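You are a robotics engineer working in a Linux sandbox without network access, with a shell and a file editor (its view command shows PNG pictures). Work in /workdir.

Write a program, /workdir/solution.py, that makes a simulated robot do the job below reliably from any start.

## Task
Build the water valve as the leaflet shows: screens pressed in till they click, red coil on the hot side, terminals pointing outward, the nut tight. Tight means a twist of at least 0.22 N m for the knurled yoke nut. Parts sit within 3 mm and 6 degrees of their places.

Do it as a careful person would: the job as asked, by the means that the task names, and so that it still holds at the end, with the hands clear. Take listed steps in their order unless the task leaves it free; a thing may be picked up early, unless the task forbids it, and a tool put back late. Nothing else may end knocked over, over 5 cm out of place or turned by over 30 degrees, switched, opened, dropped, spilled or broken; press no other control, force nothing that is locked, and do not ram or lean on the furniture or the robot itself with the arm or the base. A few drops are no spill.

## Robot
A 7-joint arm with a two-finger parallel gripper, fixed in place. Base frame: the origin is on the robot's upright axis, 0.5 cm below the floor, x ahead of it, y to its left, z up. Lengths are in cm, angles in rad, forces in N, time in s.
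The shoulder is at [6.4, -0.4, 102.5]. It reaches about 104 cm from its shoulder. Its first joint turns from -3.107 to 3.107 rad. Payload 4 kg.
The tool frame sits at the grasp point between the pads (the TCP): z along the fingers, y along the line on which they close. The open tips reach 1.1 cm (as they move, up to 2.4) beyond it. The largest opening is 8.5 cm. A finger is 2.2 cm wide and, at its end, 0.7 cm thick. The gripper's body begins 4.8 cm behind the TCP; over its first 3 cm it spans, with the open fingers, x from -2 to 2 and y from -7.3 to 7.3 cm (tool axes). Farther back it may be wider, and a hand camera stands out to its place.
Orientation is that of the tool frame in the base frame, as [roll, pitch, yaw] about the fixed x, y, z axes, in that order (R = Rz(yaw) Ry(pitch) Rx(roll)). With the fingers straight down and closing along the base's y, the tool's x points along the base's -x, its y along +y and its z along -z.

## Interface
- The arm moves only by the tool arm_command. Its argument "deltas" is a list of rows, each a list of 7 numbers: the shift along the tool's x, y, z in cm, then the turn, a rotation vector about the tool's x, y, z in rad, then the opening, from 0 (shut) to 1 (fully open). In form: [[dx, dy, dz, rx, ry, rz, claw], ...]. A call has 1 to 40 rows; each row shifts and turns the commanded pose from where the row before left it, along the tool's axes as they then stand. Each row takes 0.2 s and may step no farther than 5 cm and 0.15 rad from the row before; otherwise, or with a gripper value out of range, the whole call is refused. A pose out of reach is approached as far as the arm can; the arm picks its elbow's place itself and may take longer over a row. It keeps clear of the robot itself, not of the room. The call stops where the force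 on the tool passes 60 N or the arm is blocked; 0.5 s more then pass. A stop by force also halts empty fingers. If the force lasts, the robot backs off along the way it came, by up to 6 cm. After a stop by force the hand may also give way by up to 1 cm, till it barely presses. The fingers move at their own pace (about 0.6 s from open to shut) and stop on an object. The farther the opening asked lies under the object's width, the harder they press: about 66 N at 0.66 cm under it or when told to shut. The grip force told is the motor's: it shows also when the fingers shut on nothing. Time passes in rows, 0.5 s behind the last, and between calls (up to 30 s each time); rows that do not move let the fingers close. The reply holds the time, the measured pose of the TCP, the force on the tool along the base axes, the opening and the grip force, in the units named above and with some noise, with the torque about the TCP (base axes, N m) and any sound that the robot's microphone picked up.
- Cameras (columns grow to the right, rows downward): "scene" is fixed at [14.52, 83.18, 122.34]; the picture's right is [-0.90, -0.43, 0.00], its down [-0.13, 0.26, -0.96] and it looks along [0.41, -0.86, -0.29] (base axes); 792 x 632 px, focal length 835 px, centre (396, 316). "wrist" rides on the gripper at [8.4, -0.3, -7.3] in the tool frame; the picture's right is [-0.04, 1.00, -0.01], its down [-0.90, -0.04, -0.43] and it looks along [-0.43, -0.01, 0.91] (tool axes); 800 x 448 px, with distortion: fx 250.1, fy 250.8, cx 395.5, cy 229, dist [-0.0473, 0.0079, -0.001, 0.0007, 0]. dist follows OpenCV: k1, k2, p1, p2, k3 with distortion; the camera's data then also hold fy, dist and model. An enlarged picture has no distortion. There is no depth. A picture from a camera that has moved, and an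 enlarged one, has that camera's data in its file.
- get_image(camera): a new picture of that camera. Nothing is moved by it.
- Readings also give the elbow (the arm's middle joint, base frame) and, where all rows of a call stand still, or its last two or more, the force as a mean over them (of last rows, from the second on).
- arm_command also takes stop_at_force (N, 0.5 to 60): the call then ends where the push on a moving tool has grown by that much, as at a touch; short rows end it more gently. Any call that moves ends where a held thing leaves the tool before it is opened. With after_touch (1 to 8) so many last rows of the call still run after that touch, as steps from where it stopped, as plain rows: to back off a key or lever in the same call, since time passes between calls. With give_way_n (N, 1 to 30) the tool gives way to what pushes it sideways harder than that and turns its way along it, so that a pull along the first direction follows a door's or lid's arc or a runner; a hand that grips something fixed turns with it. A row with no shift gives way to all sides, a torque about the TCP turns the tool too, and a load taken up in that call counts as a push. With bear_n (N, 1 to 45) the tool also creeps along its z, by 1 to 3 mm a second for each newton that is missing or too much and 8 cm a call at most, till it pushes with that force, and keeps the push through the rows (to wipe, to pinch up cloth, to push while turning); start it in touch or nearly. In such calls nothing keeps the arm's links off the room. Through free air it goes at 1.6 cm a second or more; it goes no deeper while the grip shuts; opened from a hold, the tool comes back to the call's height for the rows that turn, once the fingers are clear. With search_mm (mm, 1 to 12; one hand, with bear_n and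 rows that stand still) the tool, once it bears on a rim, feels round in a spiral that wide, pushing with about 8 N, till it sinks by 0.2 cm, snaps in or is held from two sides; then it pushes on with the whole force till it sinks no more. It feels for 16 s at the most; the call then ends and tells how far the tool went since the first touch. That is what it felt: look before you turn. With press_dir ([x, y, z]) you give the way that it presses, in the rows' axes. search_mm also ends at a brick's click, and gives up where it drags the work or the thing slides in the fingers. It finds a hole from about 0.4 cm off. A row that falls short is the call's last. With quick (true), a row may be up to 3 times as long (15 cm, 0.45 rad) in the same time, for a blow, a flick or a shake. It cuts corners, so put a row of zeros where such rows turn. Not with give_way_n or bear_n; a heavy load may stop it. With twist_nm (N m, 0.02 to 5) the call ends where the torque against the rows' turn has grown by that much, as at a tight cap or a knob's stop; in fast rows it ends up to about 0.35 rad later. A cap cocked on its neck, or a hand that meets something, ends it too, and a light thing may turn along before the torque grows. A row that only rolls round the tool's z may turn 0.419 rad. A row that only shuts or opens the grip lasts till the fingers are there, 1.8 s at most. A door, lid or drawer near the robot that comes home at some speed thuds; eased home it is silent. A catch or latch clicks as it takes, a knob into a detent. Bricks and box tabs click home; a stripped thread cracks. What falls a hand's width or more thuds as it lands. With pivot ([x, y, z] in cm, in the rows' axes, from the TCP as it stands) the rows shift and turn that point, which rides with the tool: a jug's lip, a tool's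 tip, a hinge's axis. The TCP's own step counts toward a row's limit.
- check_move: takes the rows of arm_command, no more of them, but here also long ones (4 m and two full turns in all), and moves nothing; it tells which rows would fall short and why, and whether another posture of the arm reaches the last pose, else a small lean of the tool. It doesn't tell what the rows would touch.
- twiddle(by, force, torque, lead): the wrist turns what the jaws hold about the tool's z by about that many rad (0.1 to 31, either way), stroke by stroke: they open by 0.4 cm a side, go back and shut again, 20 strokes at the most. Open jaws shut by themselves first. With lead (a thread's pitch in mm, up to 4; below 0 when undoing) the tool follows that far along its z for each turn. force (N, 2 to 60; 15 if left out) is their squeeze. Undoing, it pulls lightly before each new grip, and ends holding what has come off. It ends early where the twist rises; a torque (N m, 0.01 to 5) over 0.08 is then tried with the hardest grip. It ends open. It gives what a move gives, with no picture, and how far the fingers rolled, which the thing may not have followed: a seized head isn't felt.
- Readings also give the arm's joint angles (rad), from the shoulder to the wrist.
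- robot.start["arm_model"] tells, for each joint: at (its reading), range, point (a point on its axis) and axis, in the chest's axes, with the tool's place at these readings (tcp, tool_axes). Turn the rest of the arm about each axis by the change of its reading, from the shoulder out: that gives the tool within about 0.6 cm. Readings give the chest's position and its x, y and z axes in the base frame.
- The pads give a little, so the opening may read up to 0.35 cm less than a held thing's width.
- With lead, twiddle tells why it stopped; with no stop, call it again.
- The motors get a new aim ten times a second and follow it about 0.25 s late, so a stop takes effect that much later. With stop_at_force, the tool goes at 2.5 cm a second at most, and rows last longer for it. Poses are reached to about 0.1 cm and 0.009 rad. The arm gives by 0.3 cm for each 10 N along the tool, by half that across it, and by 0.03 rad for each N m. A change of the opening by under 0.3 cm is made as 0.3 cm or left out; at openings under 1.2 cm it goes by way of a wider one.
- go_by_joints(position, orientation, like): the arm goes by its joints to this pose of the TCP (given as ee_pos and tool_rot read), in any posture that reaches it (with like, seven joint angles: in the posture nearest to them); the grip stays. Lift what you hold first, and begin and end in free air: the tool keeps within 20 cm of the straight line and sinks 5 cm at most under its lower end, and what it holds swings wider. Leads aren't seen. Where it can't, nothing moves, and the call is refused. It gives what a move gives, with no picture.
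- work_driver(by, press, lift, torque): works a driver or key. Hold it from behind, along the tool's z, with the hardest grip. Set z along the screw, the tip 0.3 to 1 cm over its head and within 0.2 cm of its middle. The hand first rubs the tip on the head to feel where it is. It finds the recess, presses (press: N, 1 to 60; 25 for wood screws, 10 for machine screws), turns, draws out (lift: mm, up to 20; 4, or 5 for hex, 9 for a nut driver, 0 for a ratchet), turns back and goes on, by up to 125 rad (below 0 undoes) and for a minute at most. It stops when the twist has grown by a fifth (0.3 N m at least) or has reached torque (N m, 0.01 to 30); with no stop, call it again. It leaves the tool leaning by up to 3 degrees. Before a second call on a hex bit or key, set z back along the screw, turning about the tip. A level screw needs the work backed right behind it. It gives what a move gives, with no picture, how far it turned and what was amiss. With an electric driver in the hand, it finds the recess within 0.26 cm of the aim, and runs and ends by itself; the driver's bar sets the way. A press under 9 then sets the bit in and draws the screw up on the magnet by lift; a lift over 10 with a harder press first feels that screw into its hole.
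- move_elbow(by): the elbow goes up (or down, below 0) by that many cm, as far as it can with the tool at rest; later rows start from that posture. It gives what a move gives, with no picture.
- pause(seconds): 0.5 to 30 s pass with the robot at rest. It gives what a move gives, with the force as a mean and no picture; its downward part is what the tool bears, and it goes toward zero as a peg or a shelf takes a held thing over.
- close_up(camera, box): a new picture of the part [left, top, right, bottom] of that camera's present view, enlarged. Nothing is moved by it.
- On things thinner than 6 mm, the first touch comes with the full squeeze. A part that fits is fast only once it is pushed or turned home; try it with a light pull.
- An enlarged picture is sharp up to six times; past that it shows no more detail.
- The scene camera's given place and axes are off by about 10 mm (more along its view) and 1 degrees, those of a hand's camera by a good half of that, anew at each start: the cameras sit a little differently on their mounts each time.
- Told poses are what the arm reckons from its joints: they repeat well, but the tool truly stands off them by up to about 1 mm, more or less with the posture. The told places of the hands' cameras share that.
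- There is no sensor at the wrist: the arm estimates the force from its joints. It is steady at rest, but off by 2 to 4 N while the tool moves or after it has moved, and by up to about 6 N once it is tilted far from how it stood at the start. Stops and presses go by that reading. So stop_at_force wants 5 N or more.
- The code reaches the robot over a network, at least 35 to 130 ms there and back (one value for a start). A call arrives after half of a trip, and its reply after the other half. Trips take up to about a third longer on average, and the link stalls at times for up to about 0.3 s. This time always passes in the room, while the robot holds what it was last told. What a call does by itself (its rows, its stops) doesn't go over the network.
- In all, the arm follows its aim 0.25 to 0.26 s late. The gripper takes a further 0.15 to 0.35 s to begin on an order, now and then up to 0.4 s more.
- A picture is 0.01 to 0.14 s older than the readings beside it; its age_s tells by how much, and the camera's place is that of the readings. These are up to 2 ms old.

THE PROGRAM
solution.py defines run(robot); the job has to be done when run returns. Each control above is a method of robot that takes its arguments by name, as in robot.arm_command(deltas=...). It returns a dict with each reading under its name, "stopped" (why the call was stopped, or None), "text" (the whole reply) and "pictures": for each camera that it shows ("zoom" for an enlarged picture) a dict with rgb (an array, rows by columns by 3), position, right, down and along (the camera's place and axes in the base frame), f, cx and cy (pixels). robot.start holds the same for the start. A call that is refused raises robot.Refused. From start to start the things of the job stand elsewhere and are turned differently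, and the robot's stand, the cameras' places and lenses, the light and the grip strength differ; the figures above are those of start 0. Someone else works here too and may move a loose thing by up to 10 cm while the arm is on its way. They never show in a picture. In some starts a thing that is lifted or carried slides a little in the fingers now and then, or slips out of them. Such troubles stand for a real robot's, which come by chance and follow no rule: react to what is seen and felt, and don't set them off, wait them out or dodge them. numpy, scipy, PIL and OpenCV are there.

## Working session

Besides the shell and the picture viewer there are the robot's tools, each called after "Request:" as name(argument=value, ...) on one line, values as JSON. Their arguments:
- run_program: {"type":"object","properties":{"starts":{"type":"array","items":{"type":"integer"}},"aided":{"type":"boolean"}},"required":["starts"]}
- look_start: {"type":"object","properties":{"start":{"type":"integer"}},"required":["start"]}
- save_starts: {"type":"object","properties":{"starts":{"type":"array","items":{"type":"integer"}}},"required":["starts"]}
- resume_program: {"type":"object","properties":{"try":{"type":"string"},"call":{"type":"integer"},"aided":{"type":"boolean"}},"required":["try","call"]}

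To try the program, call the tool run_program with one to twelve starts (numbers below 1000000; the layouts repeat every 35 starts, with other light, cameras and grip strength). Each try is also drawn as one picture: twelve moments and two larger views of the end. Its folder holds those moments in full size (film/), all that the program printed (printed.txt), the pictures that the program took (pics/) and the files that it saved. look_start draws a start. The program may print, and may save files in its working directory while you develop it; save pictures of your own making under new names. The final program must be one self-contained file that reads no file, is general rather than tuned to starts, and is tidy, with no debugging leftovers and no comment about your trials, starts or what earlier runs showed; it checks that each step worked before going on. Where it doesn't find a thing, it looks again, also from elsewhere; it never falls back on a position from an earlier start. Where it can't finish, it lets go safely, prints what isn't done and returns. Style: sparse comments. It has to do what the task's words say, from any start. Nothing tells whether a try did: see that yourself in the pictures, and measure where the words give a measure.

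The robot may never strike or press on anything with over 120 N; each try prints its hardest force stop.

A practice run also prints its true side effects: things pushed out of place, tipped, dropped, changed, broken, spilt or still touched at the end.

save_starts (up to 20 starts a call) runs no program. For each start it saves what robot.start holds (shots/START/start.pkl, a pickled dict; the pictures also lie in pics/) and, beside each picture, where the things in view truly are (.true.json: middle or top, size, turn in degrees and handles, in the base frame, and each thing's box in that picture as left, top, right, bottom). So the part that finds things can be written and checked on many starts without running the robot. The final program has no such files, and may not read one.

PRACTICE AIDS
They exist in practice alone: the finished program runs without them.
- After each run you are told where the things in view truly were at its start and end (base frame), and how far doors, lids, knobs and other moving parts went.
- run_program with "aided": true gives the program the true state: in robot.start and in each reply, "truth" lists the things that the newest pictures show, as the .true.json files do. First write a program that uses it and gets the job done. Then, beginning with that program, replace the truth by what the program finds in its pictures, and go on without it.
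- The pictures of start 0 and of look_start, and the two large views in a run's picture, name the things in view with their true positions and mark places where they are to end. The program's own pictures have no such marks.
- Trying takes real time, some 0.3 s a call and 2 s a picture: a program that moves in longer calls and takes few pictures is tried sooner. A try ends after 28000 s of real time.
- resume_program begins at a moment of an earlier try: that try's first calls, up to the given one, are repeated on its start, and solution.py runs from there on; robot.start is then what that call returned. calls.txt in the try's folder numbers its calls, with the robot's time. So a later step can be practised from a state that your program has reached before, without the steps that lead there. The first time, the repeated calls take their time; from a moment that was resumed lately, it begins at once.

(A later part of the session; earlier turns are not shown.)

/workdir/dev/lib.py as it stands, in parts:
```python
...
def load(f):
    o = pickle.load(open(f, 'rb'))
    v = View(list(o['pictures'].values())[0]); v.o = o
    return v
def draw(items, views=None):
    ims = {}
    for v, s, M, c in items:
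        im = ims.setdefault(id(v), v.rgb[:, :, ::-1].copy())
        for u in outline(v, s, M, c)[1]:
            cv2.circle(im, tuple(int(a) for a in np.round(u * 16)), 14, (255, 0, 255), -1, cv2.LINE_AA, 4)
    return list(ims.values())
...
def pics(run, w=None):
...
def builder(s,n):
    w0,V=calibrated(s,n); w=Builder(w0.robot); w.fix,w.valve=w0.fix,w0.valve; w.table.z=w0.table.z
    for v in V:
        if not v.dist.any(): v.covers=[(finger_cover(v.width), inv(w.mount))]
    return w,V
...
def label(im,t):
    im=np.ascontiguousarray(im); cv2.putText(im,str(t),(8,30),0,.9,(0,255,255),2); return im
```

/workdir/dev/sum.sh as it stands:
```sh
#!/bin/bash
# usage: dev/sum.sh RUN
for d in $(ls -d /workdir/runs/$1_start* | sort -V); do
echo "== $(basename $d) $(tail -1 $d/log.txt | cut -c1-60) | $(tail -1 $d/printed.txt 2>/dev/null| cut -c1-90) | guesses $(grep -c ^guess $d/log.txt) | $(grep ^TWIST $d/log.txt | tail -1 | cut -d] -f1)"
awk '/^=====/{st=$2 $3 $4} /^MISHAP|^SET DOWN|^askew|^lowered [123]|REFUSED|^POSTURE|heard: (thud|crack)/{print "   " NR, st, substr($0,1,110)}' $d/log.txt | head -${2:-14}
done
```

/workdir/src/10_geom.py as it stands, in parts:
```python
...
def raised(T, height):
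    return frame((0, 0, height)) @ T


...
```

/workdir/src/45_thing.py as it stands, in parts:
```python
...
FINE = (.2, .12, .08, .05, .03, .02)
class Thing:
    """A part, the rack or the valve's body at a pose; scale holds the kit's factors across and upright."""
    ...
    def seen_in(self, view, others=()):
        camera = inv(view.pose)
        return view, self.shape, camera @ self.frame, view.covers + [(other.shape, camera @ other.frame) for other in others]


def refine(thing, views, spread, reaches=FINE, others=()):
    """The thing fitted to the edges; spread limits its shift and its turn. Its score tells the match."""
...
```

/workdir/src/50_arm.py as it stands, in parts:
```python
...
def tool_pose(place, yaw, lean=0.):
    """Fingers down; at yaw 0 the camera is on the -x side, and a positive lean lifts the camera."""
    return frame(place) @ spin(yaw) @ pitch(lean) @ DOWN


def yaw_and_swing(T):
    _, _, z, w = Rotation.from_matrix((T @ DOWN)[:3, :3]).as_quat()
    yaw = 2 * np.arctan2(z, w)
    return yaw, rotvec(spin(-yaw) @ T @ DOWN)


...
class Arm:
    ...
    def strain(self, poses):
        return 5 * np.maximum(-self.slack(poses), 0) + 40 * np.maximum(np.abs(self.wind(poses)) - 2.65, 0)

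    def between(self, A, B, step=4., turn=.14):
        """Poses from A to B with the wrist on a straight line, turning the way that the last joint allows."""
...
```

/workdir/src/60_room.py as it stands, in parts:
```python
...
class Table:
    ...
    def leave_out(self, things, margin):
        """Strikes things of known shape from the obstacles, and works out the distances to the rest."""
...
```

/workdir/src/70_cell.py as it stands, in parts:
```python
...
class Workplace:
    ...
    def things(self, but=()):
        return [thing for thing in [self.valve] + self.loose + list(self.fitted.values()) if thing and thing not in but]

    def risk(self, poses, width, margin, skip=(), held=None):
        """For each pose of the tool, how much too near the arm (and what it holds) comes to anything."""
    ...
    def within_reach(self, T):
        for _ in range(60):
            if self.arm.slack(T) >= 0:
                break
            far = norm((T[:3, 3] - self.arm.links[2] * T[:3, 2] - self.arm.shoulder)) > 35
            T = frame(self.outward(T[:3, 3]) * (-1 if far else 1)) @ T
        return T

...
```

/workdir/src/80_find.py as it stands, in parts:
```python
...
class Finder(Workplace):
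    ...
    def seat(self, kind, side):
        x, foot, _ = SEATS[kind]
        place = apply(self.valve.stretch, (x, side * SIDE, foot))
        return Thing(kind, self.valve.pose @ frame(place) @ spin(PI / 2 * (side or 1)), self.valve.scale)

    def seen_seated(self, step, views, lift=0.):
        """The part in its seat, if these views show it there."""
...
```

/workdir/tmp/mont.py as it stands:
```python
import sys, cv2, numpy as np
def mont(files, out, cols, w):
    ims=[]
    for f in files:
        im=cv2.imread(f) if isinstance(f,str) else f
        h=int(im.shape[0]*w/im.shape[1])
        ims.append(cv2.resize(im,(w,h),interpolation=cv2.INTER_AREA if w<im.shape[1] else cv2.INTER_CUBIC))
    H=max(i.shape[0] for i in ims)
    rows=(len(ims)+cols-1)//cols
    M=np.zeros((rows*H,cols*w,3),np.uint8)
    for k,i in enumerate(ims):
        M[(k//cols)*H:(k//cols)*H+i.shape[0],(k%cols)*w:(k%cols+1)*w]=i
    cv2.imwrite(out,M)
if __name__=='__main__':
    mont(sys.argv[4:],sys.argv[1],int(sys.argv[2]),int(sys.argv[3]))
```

```bash
cd /workdir; dev/sum.sh 015 30; cat runs/015_start22/log.txt | cut -c1-220
```

```text
== 015_start15 END real 1325 cpu 66 pics 110 MB 337 |  | guesses 12 | TWIST [0.24 0.37 0.36 0.32 0.51
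   151 ('screen',1)None SET DOWN screen0:0.00@[56.  32.  69.9] -3.85 [ 0.     0.494 -0.869] [-0.     0.869  0.494]
== 015_start16 END real 1495 cpu 133 pics 178 MB 338 |  | guesses 34 | TWIST [0.31 0.31 0.49 0.47
   211 ('screen',-1)None MISHAP stopped in row 7: the held thing left the tool; the commanded pose is now the measured one
   337 ('diaphragm',-1)None lowered 1 [-0.025  0.047  0.501] [ 1.4 -1.   1.2]
   340 ('diaphragm',-1)None lowered 2 [0.02  0.    0.011] [-0.1  1.2  0. ]
   452 ('guide',-1)None MISHAP stopped in row 7: the held thing left the tool; the commanded pose is now the measured one
   502 ('guide',-1)None SET DOWN guide0:0.00@[ 58.  -20.   76.3] -4.09 [-0.376 -0.908 -0.183] [-0.07  -0.169  0.983]
   555 ('redcoil',1) # 399 arm_com 25  689.4 [59.87, 20.66, 87.06] F [-0.8, 0.1, -1.3] Tz -0.1 w 2.52 0.1 q7 -0.625 el 132 heard: t
   556 ('redcoil',1) MISHAP stopped in row 15: the held thing left the tool; the commanded pose is now the measured one
   605 ('redcoil',1) MISHAP the red coil slipped out of the fingers
   654 ('redcoil',1) SET DOWN red coil0:0.00@[48.  34.  74.9] -4.07 [-0.763  0.316 -0.564] [-0.521  0.216  0.826]
   656 ('redcoil',1) POSTURE 8.250007088747296 2.4444528062437207 [0.119, 1.623, -1.325, 0.552, 0.541, 1.883, 2.025]
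== 015_start19 END real 1103 cpu 63 pics 109 MB 335 |  | guesses 11 | TWIST [0.36 0.52
   198 ('screen',-1)None lowered 1 [0.051 0.016 0.609] [-0.9  1.1  0.2]
   201 ('screen',-1)None lowered 2 [0.1   0.03  0.189] [-0.8  2.6  0.7]
   448 ('bluecoil',-1) SET DOWN blue coil0:0.00@[64.  -6.  72.9] -3.47 [ 0.298  0.    -0.954] [ 0.954 -0.     0.298]
== 015_start20 END real 1141 cpu 63 pics 108 MB 337 |  | guesses 11 | TWIST [0.31 0.48 0.33 0.49
   190 ('screen',-1)None lowered 1 [-0.023  0.045 -0.014] [1.8 0.6 1.6]
   283 ('plunger',1)None lowered 1 [0.012 0.032 0.042] [ 1.2 -1.6  3.8]
== 015_start22 END real 51 cpu 10 pics 8 MB 233 | Stopped: the arm did not get there. Not done: screen, screen, diaphragm, diaphragm, plunge | guesses 0 | 
   19  POSTURE 8.443162414488114 0.024028518894339403 [2.501, -0.658, 1.089, 1.421, 0.951, 1.648, -0.721]
== 015_start26 END real 1186 cpu 62 pics 108 MB 337 |  | guesses 12 | TWIST [0.52 0.41
   316 ('plunger',-1)None lowered 1 [-0.019 -0.02  -0.058] [ 0.6 -0.4  4.8]
   438 ('bluecoil',-1) lowered 1 [0.018 0.046 0.046] [ 0.2 -0.4  1.3]
== 015_start27 END real 1008 cpu 66 pics 108 MB 335 |  | guesses 11 | TWIST [0.63 0.5 
   162 ('screen',1)None lowered 1 [ 0.022 -0.037  0.117] [ 1.4 -1.3 -0.9]
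   238 ('diaphragm',-1)None POSTURE 8.009651976863765 1.9000000000000001 [0.393, 0.967, -1.108, 1.319, 0.859, 1.358, 1.309]
== 015_start28 END real 1435 cpu 261 pics 348 MB 337 | Stopped: the arm did not get there. Not done: diaphragm, plunger, guide, red coil, blue co | guesses 326 | 
   407 ('redcoil',1) MISHAP the red coil does not seem to sit right
   437 ('redcoil',1) askew? diaphragm32:0.31@[48.5 33.5 74.4] [ 0.334 -0.581  0.108]
   619 ('diaphragm',1)None MISHAP the diaphragm was not found
   634 ('diaphragm',1)the askew? diaphragm19:0.30@[47.9 34.  74.9] [-0.22  -0.039  0.641]
   706 ('diaphragm',1)None POSTURE 8.546149142171288 2.141592653589793 [0.059, 0.922, -1.19, 1.375, 0.845, 1.4, 1.518]
   743 ('diaphragm',1)None MISHAP the diaphragm was not found
   756 ('diaphragm',1)the POSTURE 10.104984388024732 2.3693151959234324 [0.138, 1.056, -1.175, 1.408, 0.977, 1.318, 1.681]
   760 ('diaphragm',1)the askew? diaphragm19:0.29@[47.9 34.  74.9] [-0.226 -0.057  0.626]
   862 ('diaphragm',1)None MISHAP the diaphragm was not found
   877 ('diaphragm',1)the askew? diaphragm29:0.29@[48.2 34.1 75.2] [0.041 0.016 0.935]
   981 ('diaphragm',1)None MISHAP the diaphragm was not found
   996 ('diaphragm',1)the askew? diaphragm18:0.29@[47.9 34.1 75. ] [-0.233  0.002  0.678]
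   1113 ('diaphragm',1)None MISHAP the diaphragm is not where it was
   1126 ('diaphragm',1)the POSTURE 9.414984388024735 2.3693151959234324 [0.147, 1.037, -1.134, 1.407, 0.944, 1.286, 1.71]
   1129 ('diaphragm',1)the askew? diaphragm33:0.31@[48.5 33.5 74.4] [ 0.332 -0.579  0.151]
   1156 ('diaphragm',1)None MISHAP the arm did not get there
   1171 ('diaphragm',1)the askew? diaphragm30:0.31@[48.2 34.  75.2] [ 0.061 -0.012  0.891]
   1198 ('diaphragm',1)None MISHAP the arm did not get there
   1204 ('diaphragm',1)the POSTURE 14.514246542584004 -1.0088804689343132 [-2.014, -1.143, -1.7, 1.339, -1.122, 1.555, -0.253]
   1215 ('diaphragm',1)the askew? diaphragm32:0.30@[48.4 33.5 74.4] [ 0.312 -0.583  0.148]
   1242 ('diaphragm',1)None POSTURE 10.167878308272066 -0.01467578024166803 [-1.745, -1.121, -1.381, 0.567, -1.627, 1.628, 0.326]
   1268 ('diaphragm',1)None MISHAP the arm did not get there
   1283 ('diaphragm',1)the askew? diaphragm30:0.31@[48.2 34.  75.2] [ 0.021 -0.027  0.915]
   1310 ('diaphragm',1)None POSTURE 10.735991713959223 -0.014948845181531053 [-1.723, -1.119, -1.375, 0.611, -1.623, 1.628, 0.356]
   1335 ('diaphragm',1)None MISHAP the arm did not get there
== 015_start29 END real 1385 cpu 71 pics 123 MB 335 |  | guesses 13 | TWIST [0.33 0.2  0.24 0.42 0.52
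   156 ('screen',1)None lowered 1 [ 0.039 -0.027  0.187] [-1.2  0.8  6. ]
   181 ('screen',-1)None MISHAP the fingers did not close on the screen
   292 ('diaphragm',-1)None SET DOWN diaphragm0:0.00@[ 64.  -14.   75.5] -3.81 [ 0.306 -0.306 -0.901] [ 0.637 -0.637  0.433]
   301 ('diaphragm',-1)None POSTURE 9.220864721965754 1.8999999999999997 [-0.682, 1.133, -1.134, 1.164, 0.986, 1.384, 1.342]
   400 ('guide',1)None POSTURE 11.983672400706851 1.8999999999999997 [-1.435, 1.009, -1.286, 1.644, 1.002, 1.292, 1.086]
== 015_start34 END real 1300 cpu 67 pics 108 MB 336 |  | guesses 12 | TWIST [0.18 0.11 0.25 0.46 0.51
   157 ('screen',1)None lowered 1 [-0.024  0.026  0.634] [-1.   0.7  1. ]
   160 ('screen',1)None lowered 2 [ 0.01  -0.04   0.124] [-1.8 -0.6  7.2]
   197 ('screen',-1)None lowered 1 [-0.02  -0.02   0.133] [-2.8  0.8  5.5]
   209 ('diaphragm',1)None POSTURE 12.703220837063242 1.8999999999999992 [-0.433, 1.019, -1.318, 1.691, 1.028, 1.292, 1.044]
   256 ('diaphragm',-1)None SET DOWN diaphragm0:0.00@[54. 26. 77.] -3.94 [ 0.277  0.115 -0.954] [0.882 0.365 0.299]
   351 ('plunger',-1)None lowered 1 [0.016 0.01  0.852] [-1.2  0.2  0.9]
   354 ('plunger',-1)None lowered 2 [0.01  0.    0.042] [-1.9  0.6  4.9]
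# 1 arm_com 3  1.2 [37.08, 6.61, 124.48] F [-1.3, -0.4, 0.6] Tz -0.04 w 8.51 0.0 q7 2.435 el 141
# 2 arm_com 28  7.4 [57.51, -8.83, 126.74] F [0.2, -1.6, -1.0] Tz 0.01 w 8.51 0.0 q7 -0.113 el 143
# 3 PIC 0 get_image 
# 4 arm_com 6  9.3 [61.77, 7.47, 126.68] F [-1.3, -2.6, 0.1] Tz 0.2 w 8.51 0.1 q7 -0.169 el 141
# 5 PIC 1 get_image 
# 6 arm_com 6  11.2 [53.41, 21.88, 126.66] F [-0.4, -1.5, 1.0] Tz 0.07 w 8.51 0.1 q7 -0.182 el 143
# 7 PIC 2 get_image 
# 8 PIC 3 close_up 
# 9 arm_com 16  15.9 [60.43, 8.09, 119.64] F [-0.5, -0.5, -1.0] Tz 0.16 w 4.51 0.1 q7 1.529 el 135
# 10 PIC 4 close_up 
# 11 PIC 5 close_up 
# 12 arm_com 30  22.8 [60.37, 8.02, 119.6] F [-0.1, 0.0, 0.0] Tz 0.03 w 4.51 0.0 q7 -1.988 el 138
# 13 PIC 6 close_up 
# 14 PIC 7 close_up 
calibrate [-0.159 -0.133  0.744 -0.003 -0.007 -0.007] [1.04  0.972] 81.95410432786456 [0.901 0.886 0.885]
calibrate [-0.164 -0.208  0.831 -0.003 -0.008 -0.005] [1.043 0.974] 81.71631513804002 [0.902 0.884 0.885 0.981 0.992]
# 15 arm_com 24  34.9 [53.61, 21.88, 119.32] F [0.4, -1.7, -1.0] Tz 0.11 w 8.51 0.1 q7 -1.468 el 135 out of reach, approached as far as the arm can: row 11 (row 11: joint 1 at its end (1 is at the shoulder); short by 1.9
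# 16 arm_com 11  37.8 [48.19, 18.52, 121.16] F [-0.7, -1.0, 0.1] Tz 0.05 w 8.51 0.1 q7 -0.721 el 136
POSTURE 8.443162414488114 0.024028518894339403 [2.501, -0.658, 1.089, 1.421, 0.951, 1.648, -0.721]
END real 51 cpu 10 pics 8 MB 233
```

```bash
cd /workdir && sed -n 150,180p runs/015_start27/log.txt | cut -c1-260; echo; sed -n 385,440p runs/015_start28/log.txt | cut -c1-200
```

```text
# 124 arm_com 16  176.3 [57.02, 13.59, 90.58] F [-2.7, -0.1, -1.9] Tz -0.12 w 0.32 61.5 q7 0.878 el 131
# 125 PIC 59 close_up screen
in hand 0.92 [-0.02   0.009  0.003] [-0.001 -0.    -0.   ]
well held? -0.13 -0.15
# 126 arm_com 5 {'stop_at_force': 8} 177.9 [57.02, 13.61, 88.87] F [-1.4, -1.4, 0.2] Tz 0.11 w 0.32 61.5 q7 0.853 el 130
# 127 arm_com 2  178.9 [57.03, 13.61, 88.91] F [-1.4, -1.4, 0.2] Tz 0.12 w 0.32 61.3 q7 0.853 el 130
# 128 arm_com 2  179.8 [57.09, 13.7, 88.99] F [-0.5, -1.6, 0.5] Tz 0.0 w 0.32 61.0 q7 0.855 el 130
# 129 arm_com 2  180.8 [57.17, 13.62, 89.03] F [-0.7, -1.3, 0.0] Tz -0.06 w 0.32 62.0 q7 0.857 el 130
# 130 arm_com 2  181.8 [57.1, 13.53, 88.93] F [-0.6, -1.0, 0.1] Tz 0.02 w 0.32 62.0 q7 0.857 el 130
# 131 arm_com 13 {'stop_at_force': 7} 184.2 [57.12, 13.6, 88.39] F [0.7, -0.7, -1.6] Tz 0.07 w 0.32 62.1 q7 0.85 el 130 stopped in row 9: the force on the tool changed by as much as was asked; the commanded pose now lies on the row's line, as far along as the 
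lowered 0 [ 0.012 -0.027  0.567] [ 0.7 -0.7 -1.6]
# 132 arm_com 8 {'stop_at_force': 7} 186.8 [57.13, 13.59, 87.94] F [1.4, -1.3, -0.9] Tz 0.06 w 0.32 62.0 q7 0.857 el 129 stopped in row 8: the force on the tool changed by as much as was asked; the commanded pose now lies on the row's line, as far along as the
lowered 1 [ 0.022 -0.037  0.117] [ 1.4 -1.3 -0.9]
# 133 arm_com 6 {'bear_n': 15, 'press_dir': [0.002999995500001928, 0.0045926167778916295, 0.9999849538358722]} 188.6 [57.22, 13.62, 87.91] F [-2.5, -3.1, 14.4] Tz 0.07 w 0.32 61.4 q7 0.857 el 129
# 134 arm_com 6 {'bear_n': 25, 'press_dir': [0.0049999791666922614, 0.0015926330083672492, 0.9999862317694346]} 190.3 [57.18, 13.57, 87.82] F [-5.7, -4.1, 25.0] Tz 0.05 w 0.32 61.1 q7 0.857 el 130 heard: snap
# 135 arm_com 4  191.7 [57.18, 13.57, 87.82] F [0.2, -2.8, 10.4] Tz -0.06 w 0.32 61.8 q7 0.859 el 130
# 136 arm_com 2  193.5 [57.17, 13.56, 87.82] F [0.9, -0.6, -0.4] Tz -0.14 w 1.47 0.0 q7 0.86 el 130
# 137 arm_com 6  195.2 [57.07, 13.7, 91.71] F [-0.9, 0.3, -2.5] Tz -0.08 w 1.47 0.0 q7 0.901 el 131
# 138 PIC 60 close_up screen
seated? ('screen', 1) 0.95 [-0.006 -0.038  0.004]
===== ('screen', -1) None
grip screen0:0.90@[63.5 -0.6 80.9] cost 0.08 0.08 w 0.3201383130940248 z [ 0.  0. -1.] x [0.02 1.   0.  ]
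# 139 arm_com 18  199.8 [63.56, -0.56, 89.91] F [-0.6, -1.3, -0.2] Tz 0.04 w 5.47 0.1 q7 -0.588 el 132
# 140 PIC 61 close_up screen
# 141 arm_com 15  203.6 [63.55, -0.6, 89.89] F [-0.3, -0.9, -1.3] Tz -0.06 w 5.47 0.1 q7 1.1 el 128
# 142 PIC 62 close_up screen
close screen0:0.90@[63.5 -0.6 80.9] -> [screen0:0.89@[63.6 -0.6 80.9]] screen0:0.90@[63.5 -0.6 80.9]
grip screen0:0.89@[63.6 -0.6 80.9] cost 0.07 0.07 w 0.3201383130940248 z [ 0.  0. -1.] x [0.195 0.981 0.   ]
# 143 arm_com 3  205.8 [63.62, -0.6, 87.49] F [-0.5, -0.7, -1.6] Tz 0.01 w 1.89 0.0 q7 0.93 el 128
# 144 arm_com 15 {'stop_at_force': 8} 209.4 [63.61, -0.7, 83.4] F [-1.0, 0.3, -0.1] Tz 0.05 w 1.89 0.2 q7 0.897 el 126
# 145 arm_com 2  210.3 [63.59, -0.57, 83.53] F [-0.8, -1.6, -0.9] Tz -0.01 w 1.89 0.1 q7 0.895 el 126

grip red coil0:0.83@[46.7 50.7 71.8] cost 1.08 1.08 w 2.722817864225974 z [ 0.247  0.163 -0.955] x [0.798 0.525 0.296]
# 280 arm_com 3  484.4 [45.19, 49.79, 77.28] F [1.1, 0.2, -0.1] Tz -0.05 w 4.32 0.0 q7 -0.581 el 129
# 281 arm_com 15 {'stop_at_force': 8} 488.0 [46.31, 50.39, 73.38] F [0.5, -1.2, -1.1] Tz -0.01 w 4.32 0.0 q7 -0.581 el 126
# 282 arm_com 2  489.0 [46.24, 50.5, 73.54] F [0.6, -0.8, -1.1] Tz -0.01 w 4.32 0.0 q7 -0.581 el 126
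# 283 arm_com 2  490.0 [46.29, 50.4, 73.4] F [0.9, -0.4, -0.8] Tz -0.08 w 4.32 0.0 q7 -0.581 el 126
# 284 arm_com 2  491.0 [46.29, 50.41, 73.42] F [0.9, -0.3, -0.8] Tz -0.08 w 4.32 0.1 q7 -0.581 el 126
# 285 arm_com 2  492.6 [46.29, 50.44, 73.54] F [0.8, -0.7, 2.0] Tz -0.1 w 2.72 62.5 q7 -0.579 el 126
grasp red coil 2.72 2.72 62.5
# 286 arm_com 6  494.4 [46.29, 50.49, 75.07] F [2.3, -1.4, -2.0] Tz -0.06 w 2.72 63.3 q7 -0.572 el 127
# 287 arm_com 4  495.9 [46.25, 50.46, 79.11] F [0.0, -0.7, -1.8] Tz -0.16 w 2.72 62.4 q7 -0.553 el 129
well held? 1.64 0.15
# 288 arm_com 11  498.8 [47.79, 34.39, 83.99] F [1.3, 0.9, -0.4] Tz -0.14 w 2.72 63.0 q7 -1.543 el 132
# 289 PIC 91 close_up red coil
in hand 0.88 [-0.015  0.    -0.001] [-0.003 -0.003  0.   ]
well held? 1.66 0.15
# 290 arm_com 5 {'stop_at_force': 8} 500.6 [47.77, 34.37, 82.27] F [1.1, 1.6, -0.9] Tz -0.07 w 2.72 62.4 q7 -1.546 el 131
# 291 arm_com 35 {'stop_at_force': 7} 508.2 [47.7, 34.46, 78.54] F [0.6, -0.8, 2.9] Tz -0.13 w 2.72 63.0 q7 -1.559 el 129
lowered 0 [-0.097  0.093  0.034] [ 0.6 -0.8  2.9]
# 292 arm_com 2  510.0 [47.69, 34.46, 78.54] F [1.7, -0.2, -1.2] Tz -0.13 w 3.65 0.2 q7 -1.557 el 129
# 293 arm_com 6  511.8 [46.68, 35.41, 82.61] F [-0.7, 0.7, 0.6] Tz -0.06 w 3.65 0.2 q7 -1.569 el 131
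# 294 PIC 92 close_up red coil
seated? ('red coil', 1) 0.55 [-0.082  0.037  0.001]
MISHAP the red coil does not seem to sit right
===== ('red coil', 1) the red coil does not seem to sit right
# 295 arm_com 3  513.1 [46.69, 35.4, 82.59] F [-0.8, 0.9, 0.8] Tz -0.06 w 3.65 0.1 q7 -1.569 el 131
# 296 arm_com 2  514.3 [46.69, 35.4, 82.59] F [-0.8, 0.9, 0.9] Tz -0.06 w 4.64 0.0 q7 -1.569 el 131
# 297 arm_com 6  516.1 [45.72, 36.33, 86.92] F [0.3, -0.4, 0.1] Tz -0.18 w 4.64 0.1 q7 -1.581 el 133
# 298 arm_com 6  518.0 [52.32, 30.0, 87.37] F [0.9, 0.8, 0.7] Tz -0.15 w 5.57 0.1 q7 -0.901 el 134
# 299 PIC 93 close_up red coil
# 300 arm_com 11  521.0 [52.33, 30.05, 87.32] F [0.9, 0.6, -0.3] Tz -0.03 w 5.57 0.1 q7 -2.023 el 133
# 301 PIC 94 close_up red coil
seated? ('guide', -1) 0.9 [-0.047 -0.032  0.038]
# 302 arm_com 29  527.7 [48.15, 34.04, 87.31] F [1.3, 0.6, -0.1] Tz -0.08 w 5.57 0.0 q7 1.1 el 133
# 303 PIC 95 close_up red coil
# 304 arm_com 9  530.3 [48.1, 34.06, 87.26] F [-0.1, 0.2, 0.8] Tz -0.06 w 5.57 0.1 q7 1.955 el 131
# 305 PIC 96 close_up red coil
seated? ('guide', 1) 0.42 [0.017 0.02  0.01 ]
# 306 arm_com 9  533.0 [48.1, 34.06, 86.63] F [0.2, 0.2, 0.1] Tz -0.08 w 5.57 0.1 q7 1.089 el 133
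# 307 PIC 97 close_up red coil
# 308 arm_com 9  535.6 [48.09, 34.11, 86.57] F [0.9, -0.1, -0.2] Tz -0.11 w 5.57 0.0 q7 1.948 el 131
# 309 PIC 98 close_up red coil
seated? ('plunger', 1) 0.17 [ 0.04  -0.037  0.007]
# 310 arm_com 9  538.3 [48.16, 34.08, 85.35] F [-1.0, -1.0, 0.7] Tz -0.03 w 5.57 0.1 q7 1.091 el 132
# 311 PIC 99 close_up red coil
# 312 arm_com 9  541.0 [48.16, 34.03, 85.25] F [0.7, 0.1, 0.5] Tz -0.13 w 5.57 0.1 q7 1.936 el 131
# 313 PIC 100 close_up red coil
seated? ('diaphragm', 1) 0.19 [ 0.005 -0.005  0.   ]
# 314 arm_com 9  543.7 [48.17, 34.05, 85.33] F [-0.4, 0.3, 0.5] Tz -0.13 w 5.57 0.1 q7 1.089 el 132
# 315 PIC 101 close_up red coil
# 316 arm_com 9  546.3 [48.17, 34.05, 85.3] F [-0.4, 0.9, 0.3] Tz -0.06 w 5.57 0.1 q7 1.943 el 130
# 317 PIC 102 close_up red coil
seated? ('diaphragm', 1) 0.17 [ 0.009  0.011 -0.001]
askew? diaphragm32:0.31@[48.5 33.5 74.4] [ 0.334 -0.581  0.108]
===== ('diaphragm', 1) None
# 318 arm_com 16  552.2 [14.75, 65.99, 110.02] F [0.7, -0.5, -0.7] Tz -0.07 w 8.51 0.1 q7 -0.161 el 138
# 319 PIC 103 get_image diaphragm
```

```bash
cd /workdir && cat > tmp/t24.py <<'EOF'
import pickle,sys
d=f'/workdir/runs/{sys.argv[1]}'; name=sys.argv[2]; P=pickle.load(open(d+'/pics.pkl','rb')); seen=set()
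for i,p in enumerate(P):
    for t in p['truth'] or []:
        if name in t['name']:
            k=(tuple(t['centre']),t['yaw'],t['tilt'])
            if k not in seen: seen.add(k); print(i,'call',p['n'],p['tag'],k)
EOF
python3 tmp/t24.py 015_start27 screen
cat > tmp/t25.py <<'EOF'
exec(open('/workdir/dev/lib.py').read())
w,V=builder(28,'015')
ims=[]
for st in [('guide',1),('guide',-1)]: w.fitted[st]=w.seat(*st)
for k in (92,95,96):
    p=w.seen_seated(('red coil',1),[V[k]])
    s=w.seat('red coil',1); s=refine(s,[V[k]],(.06, .06, .03, .01, .01, .02),FINE[1:],w.things())
    ims+=draw([s.seen_in(V[k],w.things())])
w,V=builder(27,'015')
ims.append(V[60].rgb[:,:,::-1])
cv2.imwrite('/workdir/tmp/a.png',np.vstack([np.hstack(ims[:2]),np.hstack(ims[2:])]))
EOF
python3 tmp/t25.py
```

```text
0 call 3  ((63.6, -0.7, 80.9), -104.0, 0)
0 call 3  ((47.3, 12.7, 80.9), 160.0, 0)
59 call 125 screen ((57.0, 13.5, 88.0), -85.0, 1)
60 call 138 screen ((57.2, 13.5, 85.2), -84.0, 0)
63 call 150 screen ((57.8, 7.1, 87.9), 95.0, 1)
64 call 161 screen ((57.8, 7.2, 85.2), 96.0, 0)
67 call 173 diaphragm ((57.2, 13.6, 85.4), 39.0, 0)
seated? ('red coil', 1) 0.56 [-0.081  0.037  0.001]
seated? ('red coil', 1) 0.79 [-0.052  0.021 -0.004]
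seated? ('red coil', 1) 0.8 [-0.04   0.099 -0.008]
```

View /workdir/tmp/a.png

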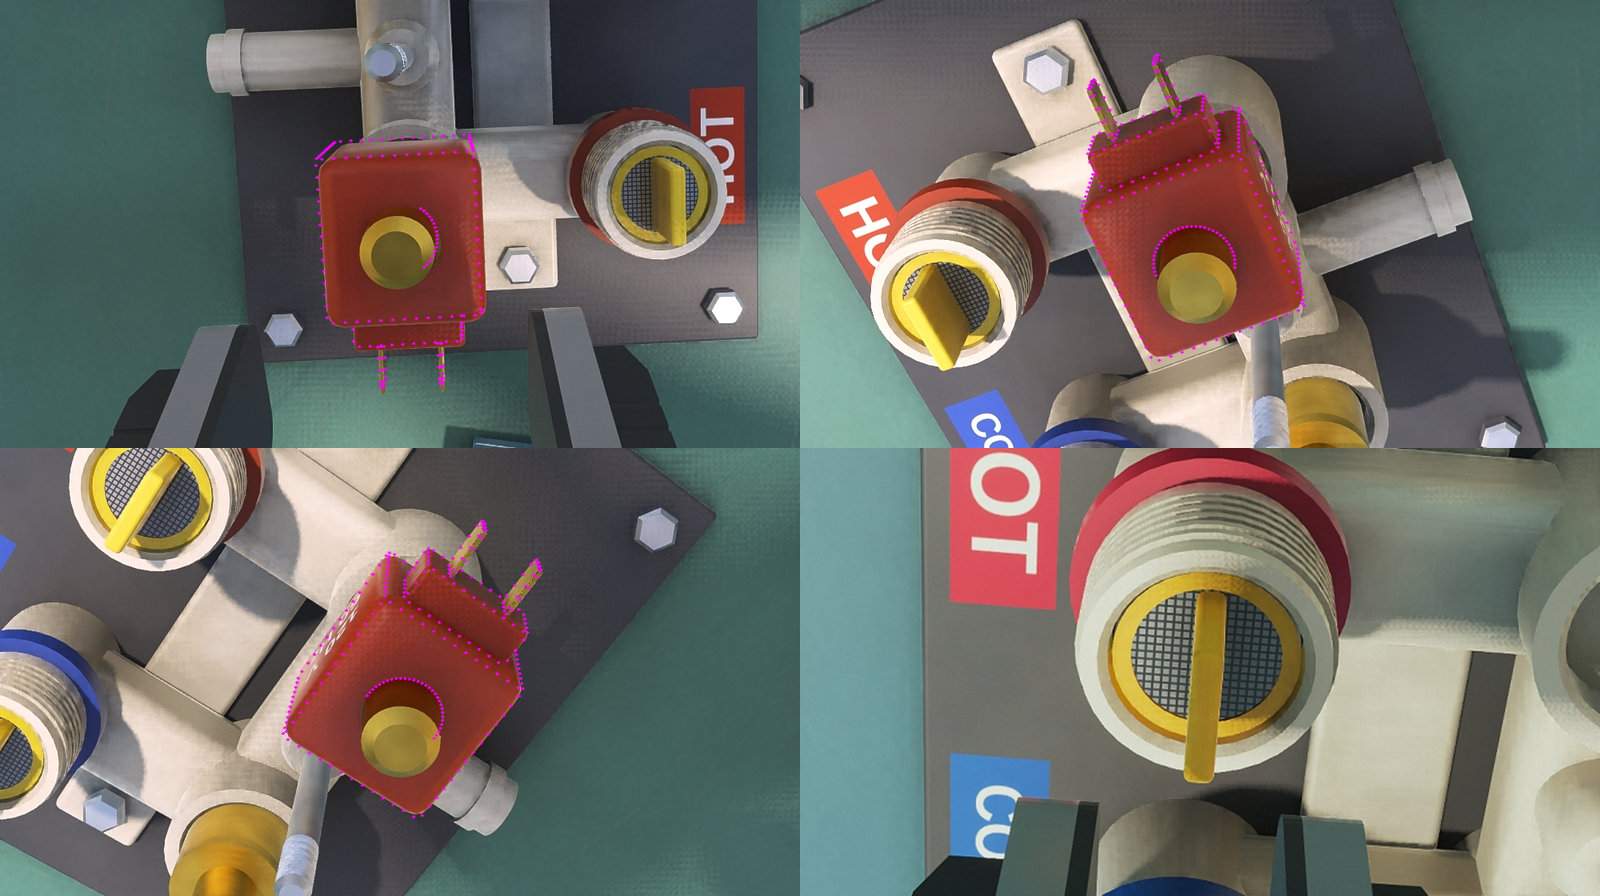

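```bash
cd /workdir && sed -n 181,228p runs/015_start27/log.txt | cut -c1-200 | grep -v -E '^(well|grip|close)'; cat > tmp/t25.py <<'EOF'
exec(open('/workdir/dev/lib.py').read())
w,V=builder(27,'015')
ims=[label(V[k].rgb[:,:,::-1],k) for k in (63,64,67,68)]
cv2.imwrite('/workdir/tmp/a.png',np.vstack([np.hstack(ims[:2]),np.hstack(ims[2:])]))
for k in range(60,70): print(k,[(t['centre'],t['yaw']) for t in V[k].truth if 'screen' in t['name']])
EOF
python3 tmp/t25.py
```

```text
# 146 arm_com 2  211.9 [63.59, -0.57, 83.53] F [-0.7, -1.8, -0.9] Tz -0.01 w 0.32 61.9 q7 0.895 el 126
grasp screen 0.32 0.32 61.9
# 147 arm_com 6  213.6 [63.55, -0.56, 85.11] F [0.3, 0.4, -2.2] Tz -0.01 w 0.32 61.2 q7 0.906 el 127
# 148 arm_com 4  215.0 [63.59, -0.51, 89.12] F [-1.8, -1.8, -3.6] Tz -0.11 w 0.32 62.3 q7 0.939 el 128
# 149 arm_com 22  220.1 [57.78, 7.15, 90.52] F [-0.4, -1.1, -2.1] Tz -0.1 w 0.32 61.6 q7 -1.719 el 136
# 150 PIC 63 close_up screen
in hand 0.92 [-0.042 -0.001 -0.007] [ 0.     0.002 -0.   ]
# 151 arm_com 6 {'stop_at_force': 8} 221.9 [57.8, 7.14, 88.82] F [-1.9, -0.8, -2.9] Tz 0.08 w 0.32 61.8 q7 -1.721 el 136
# 152 arm_com 2  222.9 [57.82, 7.14, 89.06] F [-0.6, -1.1, -2.1] Tz -0.11 w 0.32 61.7 q7 -1.721 el 136
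# 153 arm_com 2  223.8 [57.64, 7.2, 89.03] F [-0.2, -0.8, -1.3] Tz -0.03 w 0.32 61.4 q7 -1.723 el 136
# 154 arm_com 2  224.8 [57.71, 7.12, 88.96] F [0.0, -0.6, -1.1] Tz 0.06 w 0.32 61.2 q7 -1.721 el 136
# 155 arm_com 2  225.7 [57.76, 7.2, 88.99] F [-1.1, -1.1, -1.4] Tz 0.04 w 0.32 60.9 q7 -1.723 el 136
# 156 arm_com 14 {'stop_at_force': 7} 228.8 [57.8, 7.21, 87.97] F [-1.5, -1.4, 0.2] Tz -0.03 w 0.32 61.7 q7 -1.723 el 136 stopped in row 13: the force on the tool changed by as much as was asked; the 
lowered 0 [0.058 0.042 0.104] [-1.5 -1.4  0.2]
# 157 arm_com 6 {'bear_n': 15, 'press_dir': [-0.003999989333341921, 0.003592617120177357, 0.9999855464893285]} 230.6 [57.78, 7.2, 87.86] F [-6.7, -2.5, 14.4] Tz 0.09 w 0.32 61.8 q7 -1.721 el 136 heard
# 158 arm_com 3  231.8 [57.78, 7.2, 87.86] F [-3.3, -1.6, 5.9] Tz 0.05 w 0.32 61.5 q7 -1.719 el 136
# 159 arm_com 2  233.5 [57.78, 7.2, 87.86] F [-1.3, -0.9, 0.4] Tz 0.05 w 1.47 0.1 q7 -1.719 el 136
# 160 arm_com 6  235.3 [57.8, 7.22, 92.12] F [0.1, -2.1, -2.7] Tz -0.15 w 1.47 0.1 q7 -1.705 el 137
# 161 PIC 64 close_up screen
seated? ('screen', -1) 0.94 [0.026 0.012 0.001]
===== ('diaphragm', 1) None
# 162 arm_com 28  242.3 [38.45, 5.27, 89.57] F [-0.2, 0.2, -3.0] Tz 0.08 w 5.47 0.1 q7 1.185 el 134
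# 163 PIC 65 close_up diaphragm
# 164 arm_com 17  246.4 [38.47, 5.36, 89.52] F [0.1, -0.3, -0.2] Tz 0.08 w 5.47 0.1 q7 -0.342 el 140
# 165 PIC 66 close_up diaphragm
# 166 arm_com 3  248.6 [36.52, 5.0, 87.28] F [-1.1, -0.3, -3.3] Tz 0.04 w 2.88 0.1 q7 -0.379 el 142
# 167 arm_com 15 {'stop_at_force': 8} 252.1 [36.51, 5.03, 83.23] F [0.1, -0.7, -0.3] Tz -0.09 w 2.88 0.0 q7 -0.504 el 140
# 168 arm_com 2  253.1 [36.52, 5.04, 83.31] F [0.7, -0.7, -1.2] Tz -0.2 w 2.88 0.1 q7 -0.501 el 140
# 169 arm_com 2  254.4 [36.52, 5.04, 83.31] F [0.6, -0.8, -1.0] Tz -0.21 w 0.92 18.0 q7 -0.501 el 140
grasp diaphragm 0.92 1.28 18.0
# 170 arm_com 6  256.2 [36.52, 5.0, 84.91] F [-1.5, -2.9, -1.5] Tz -0.02 w 0.92 18.2 q7 -0.456 el 141
# 171 arm_com 4  257.5 [36.51, 5.0, 88.87] F [-1.4, 0.8, -3.2] Tz -0.05 w 0.92 17.6 q7 -0.344 el 142
# 172 arm_com 13  260.9 [62.59, 14.04, 88.87] F [0.6, -0.5, -1.1] Tz 0.07 w 0.92 18.3 q7 0.871 el 127 heard: pop
# 173 PIC 67 close_up diaphragm
in hand 0.48 [ 0.027 -0.004  0.011] [ 0.     0.001 -0.   ]
SLID? 0.8 [ 0.027 -0.004  0.011] [ 0.     0.001 -0.   ]
# 174 arm_com 5 {'stop_at_force': 8} 263.2 [62.64, 14.04, 87.25] F [-0.2, 1.6, -0.8] Tz 0.17 w 0.92 18.1 q7 0.86 el 126
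# 175 arm_com 2  264.1 [62.64, 14.04, 87.27] F [-0.2, 1.5, -0.9] Tz 0.17 w 0.92 18.5 q7 0.86 el 126
# 176 arm_com 2  265.1 [62.62, 14.16, 87.39] F [0.6, 0.8, -0.7] Tz -0.04 w 0.92 18.1 q7 0.86 el 127
# 177 arm_com 2  266.0 [62.71, 14.1, 87.4] F [0.2, 0.7, -0.4] Tz -0.17 w 0.92 17.8 q7 0.862 el 126
# 178 arm_com 2  267.0 [62.6, 14.13, 87.33] F [0.0, 0.7, -0.7] Tz -0.05 w 0.92 18.7 q7 0.86 el 127
60 [([63.6, -0.7, 80.9], -104.0), ([57.2, 13.5, 85.2], -84.0)]
61 [([63.6, -0.7, 80.9], -104.0), ([57.2, 13.5, 85.2], -84.0)]
62 [([63.6, -0.7, 80.9], -104.0), ([57.2, 13.5, 85.2], -84.0)]
63 [([57.8, 7.1, 87.9], 95.0), ([57.2, 13.5, 85.2], -84.0)]
64 [([57.8, 7.2, 85.2], 96.0), ([57.2, 13.5, 85.2], -84.0)]
65 [([57.8, 7.2, 85.2], 96.0), ([57.2, 13.5, 85.2], -84.0)]
66 [([57.8, 7.2, 85.2], 96.0), ([57.2, 13.5, 85.2], -84.0)]
67 [([57.8, 7.2, 85.2], 96.0), ([57.2, 13.6, 85.4], 39.0)]
68 [([57.8, 7.2, 85.2], 96.0), ([57.2, 13.6, 85.4], 39.0)]
69 [([57.8, 7.2, 85.2], 96.0), ([57.2, 13.6, 85.4], 39.0)]
```

View /workdir/tmp/a.png

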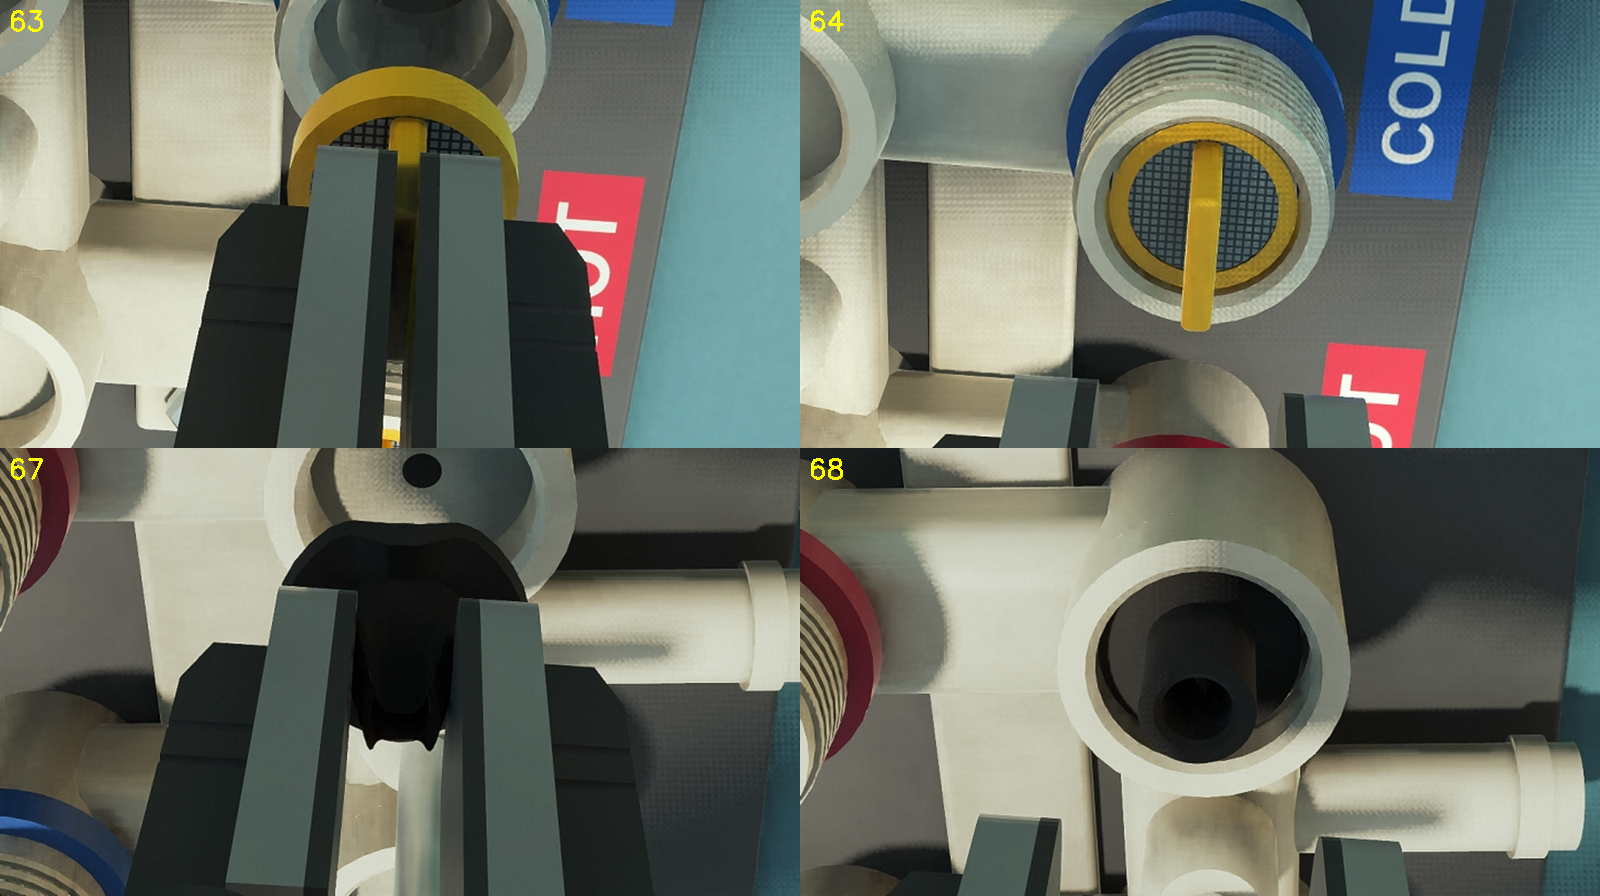

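```bash
cd /workdir && grep -c "heard: pop" runs/01[45]_start*/log.txt | grep -v ':0'; cat runs/01[45]_start*/log.txt | grep -o 'heard: [a-z, ]*' | sort | uniq -c; cat > tmp/t26.py <<'EOF'
exec(open('/workdir/dev/lib.py').read())
w,V=builder(27,'015')
w.table.relief=np.load('/workdir/runs/015_start27/H.npy'); w.table.leave_out([],1)
for st in [('screen',1),('screen',-1)]: w.fitted[st]=w.seat(*st)
v=V[67]; w.held=Thing(v.held[0],v.held[1],w.valve.scale)
goal=v.told@inv(w.told_mount)
A=V[66].told@inv(w.told_mount); A=tool_pose((36.51,5,88.87),yaw_and_swing(A)[0])
arm=w.arm; arm.aim=A; arm.reply=dict(arm.reply); arm.reply['joint angles']=[0]*6+[-.344]; arm.width=.92; arm.opening=.7
for h in (0,13,17):
    way=[w.within_reach(raised(T,max(w.table.z+h-T[2,3],0))) for T in (arm.aim,goal)]
    way = [T for T, later in zip(way, way[1:] + [goal]) if norm(T - later) > .5 and norm(T - arm.aim) > .5] + [goal]
    poses=[arm.aim]
    for T in way: poses+=arm.between(poses[-1],T,step=2.)
    r=w.risk(poses,.92,2.,held=w.held); print(h,len(poses),r.round(1),40*(r**2).sum(),arm.strain(np.array(poses)).sum())
H=w.table.relief
im=cv2.applyColorMap(np.uint8(np.clip(H*10,0,255)),cv2.COLORMAP_JET)[30:140,70:200]
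cv2.imwrite('/workdir/tmp/a.png',cv2.resize(im,None,fx=5,fy=5,interpolation=0))
EOF
python3 tmp/t26.py
```

```text
runs/015_start27/log.txt:1
      1 heard: pop
     32 heard: snap
      6 heard: snap stopped in row 
      3 heard: thud stopped in row 
0 15 [3.1 1.4 0.  0.  0.  0.  0.  0.  0.  0.  1.3 1.9 1.6 0.9 0.3] 818.8708341182986 0.0
13 21 [3.1 3.8 4.4 5.  3.2 1.5 0.  0.  0.  0.  0.  0.  0.  0.  0.  0.  0.  0.1 0.3 0.3 0.3] 3287.598024011171 0.0
17 25 [3.1 3.9 4.7 5.4 6.  6.6 4.8 2.9 1.1 0.  0.  0.  0.  0.  0.  0.  0.  0.  0.  0.  0.  0.  0.3 0.3 0.3] 7561.57386855679 0.0
```

```bash
cd /workdir && ls runs/015_start22; head -5 runs/015_start22/calls.txt | cut -c1-300; grep -h "^# 15 " runs/015_start22/log.txt; python3 -c "
import pickle,numpy as np
s=pickle.load(open('runs/015_start22/start.pkl','rb')); print(s['joint angles'],s['ee_pos'],s['elbow'],s['chest position']); 
for k,v in s['arm_model'].items(): print(k,v)
"; grep -h -E "out of reach|short by" runs/01[45]_start*/log.txt | cut -c1-60,100-330 | head -20
```

```text
calls.txt
film
film.png
log.txt
pics
pics.pkl
printed.txt
solution.py
start.pkl
1 1.2 s arm_command
2 7.4 s arm_command
3 7.5 s get_image
4 9.3 s arm_command
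5 9.4 s get_image
# 15 arm_com 24  34.9 [53.61, 21.88, 119.32] F [0.4, -1.7, -1.0] Tz 0.11 w 8.51 0.1 q7 -1.468 el 135 out of reach, approached as far as the arm can: row 11 (row 11: joint 1 at its end (1 is at the shoulder); short by 1.9 cm and 0.122 rad)
[2.108, -0.429, 1.255, 1.368, 0.428, 1.883, 2.396] [37.1, 6.62, 120.01] [15.5, -14.01, 141.01] [-0.01, 0.0, 102.48]
at [2.10906, -0.42848, 1.25437, 1.36921, 0.4283, 1.88269, 2.39704]
range [[-3.05433, 3.05433], [-2.19911, 2.19911], [-3.05433, 3.05433], [0.03491, 2.53073], [-3.05433, 3.05433], [-2.04204, 2.04204], [-3.05433, 3.05433]]
point [[6.0, 0.0, -12.84], [6.46, 0.28, 0.0], [11.49, -6.9, 19.14], [15.52, -14.04, 38.52], [29.65, -0.24, 45.21], [37.06, 6.59, 48.48], [37.07, 6.63, 31.74]]
axis [[0.0, 0.0, 1.0], [-0.8586, -0.5127, 0.0], [-0.213, 0.3567, -0.9096], [-0.7103, 0.5827, 0.3949], [-0.6999, -0.644, -0.3088], [-0.677, 0.736, -0.0003], [-0.0017, -0.0012, 1.0]]
slides [False, False, False, False, False, False, False]
tcp [37.1, 6.64, 17.53]
tool_axes [[-1.0, 0.0008, -0.0017], [0.0008, 1.0, 0.0012], [0.0017, 0.0012, -1.0]]
# 15 arm_com 24  34.9 [53.61, 21.88, 119.32] F [0.4, -1.7, -5 out of reach, approached as far as the arm can: row 11 (row 11: joint 1 at its end (1 is at the shoulder); short by 1.9 cm and 0.122 rad)
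# 702 arm_com 11  1309.9 [17.12, 50.56, 109.2] F [1.2, -0.8,144 out of reach, approached as far as the arm can: row 3 (row 3: the arm would meet the robot's body; short by 0.9 cm and 0.0 rad)
# 705 arm_com 6  1314.5 [16.88, 49.03, 112.57] F [0.4, 0.6, 44 out of reach, approached as far as the arm can: row 5 (row 5: the arm would meet the robot's body; short by 0.8 cm and 0.0 rad)
# 734 arm_com 6  1358.8 [28.54, 31.67, 110.21] F [1.6, -0.7,122 out of reach, approached as far as the arm can: row 4 (row 4: the arm would meet the robot's body; short by 1.2 cm and 0.035 rad)
# 736 arm_com 7  1359.7 [28.39, 31.78, 110.22] F [1.0, -0.3,122 out of reach, approached as far as the arm can: row 1 (row 1: the arm would meet the robot's body; short by 3.6 cm and 0.087 rad)
# 738 arm_com 11  1361.5 [28.33, 32.36, 110.11] F [1.6, -0.4 122 out of reach, approached as far as the arm can: row 1 (row 1: the arm would meet the robot's body; short by 3.1 cm and 0.035 rad)
# 741 arm_com 6  1364.5 [28.25, 32.31, 110.33] F [1.9, -0.4,122 out of reach, approached as far as the arm can: row 1 (row 1: the arm would meet the robot's body; short by 0.7 cm and 0.0 rad)
# 771 arm_com 6  1411.5 [28.66, 32.1, 110.21] F [1.6, -0.3, 22 out of reach, approached as far as the arm can: row 4 (row 4: the arm would meet the robot's body; short by 1.1 cm and 0.017 rad)
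# 773 arm_com 7  1412.4 [28.49, 32.19, 110.26] F [1.8, -0.5,122 out of reach, approached as far as the arm can: row 1 (row 1: the arm would meet the robot's body; short by 3.5 cm and 0.087 rad)
# 786 arm_com 9  1440.3 [26.22, 48.56, 106.18] F [1.1, -1.0,43 out of reach, approached as far as the arm can: row 8 (row 8: the arm would meet the robot's body; short by 0.9 cm and 0.0 rad)
# 788 arm_com 19  1441.5 [26.24, 48.47, 106.19] F [2.0, -1.043 out of reach, approached as far as the arm can: row 1 (row 1: the arm would meet the robot's body; short by 3.8 cm and 0.07 rad)
# 791 arm_com 6  1444.5 [26.23, 48.48, 106.2] F [2.0, -1.0, out of reach, approached as far as the arm can: row 1 (row 1: the arm would meet the robot's body; short by 0.9 cm and 0.0 rad)
# 820 arm_com 6  1487.3 [28.61, 31.79, 110.3] F [1.1, -1.7,  out of reach, approached as far as the arm can: row 4 (row 4: the arm would meet the robot's body; short by 1.2 cm and 0.035 rad)
# 822 arm_com 7  1488.2 [28.42, 31.88, 110.3] F [0.6, -1.5, 2 out of reach, approached as far as the arm can: row 1 (row 1: the arm would meet the robot's body; short by 3.5 cm and 0.087 rad)
# 835 arm_com 8  1515.0 [25.99, 48.49, 106.15] F [-0.1, -0.9 143 out of reach, approached as far as the arm can: row 7 (row 7: the arm would meet the robot's body; short by 1.0 cm and 0.017 rad)
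# 837 arm_com 19  1516.2 [26.12, 48.55, 106.14] F [-0.7, -1.l 143 out of reach, approached as far as the arm can: row 1 (row 1: the arm would meet the robot's body; short by 3.8 cm and 0.07 rad)
# 840 arm_com 6  1519.2 [26.12, 48.54, 106.14] F [-0.7, -1.5 143 out of reach, approached as far as the arm can: row 1 (row 1: the arm would meet the robot's body; short by 0.9 cm and 0.0 rad)
# 841 arm_com 3  1520.0 [26.12, 48.54, 106.14] F [-0.8, -1.3 143 out of reach, approached as far as the arm can: row 1 (row 1: the arm would meet the robot's body; short by 3.8 cm and 0.017 rad)
```

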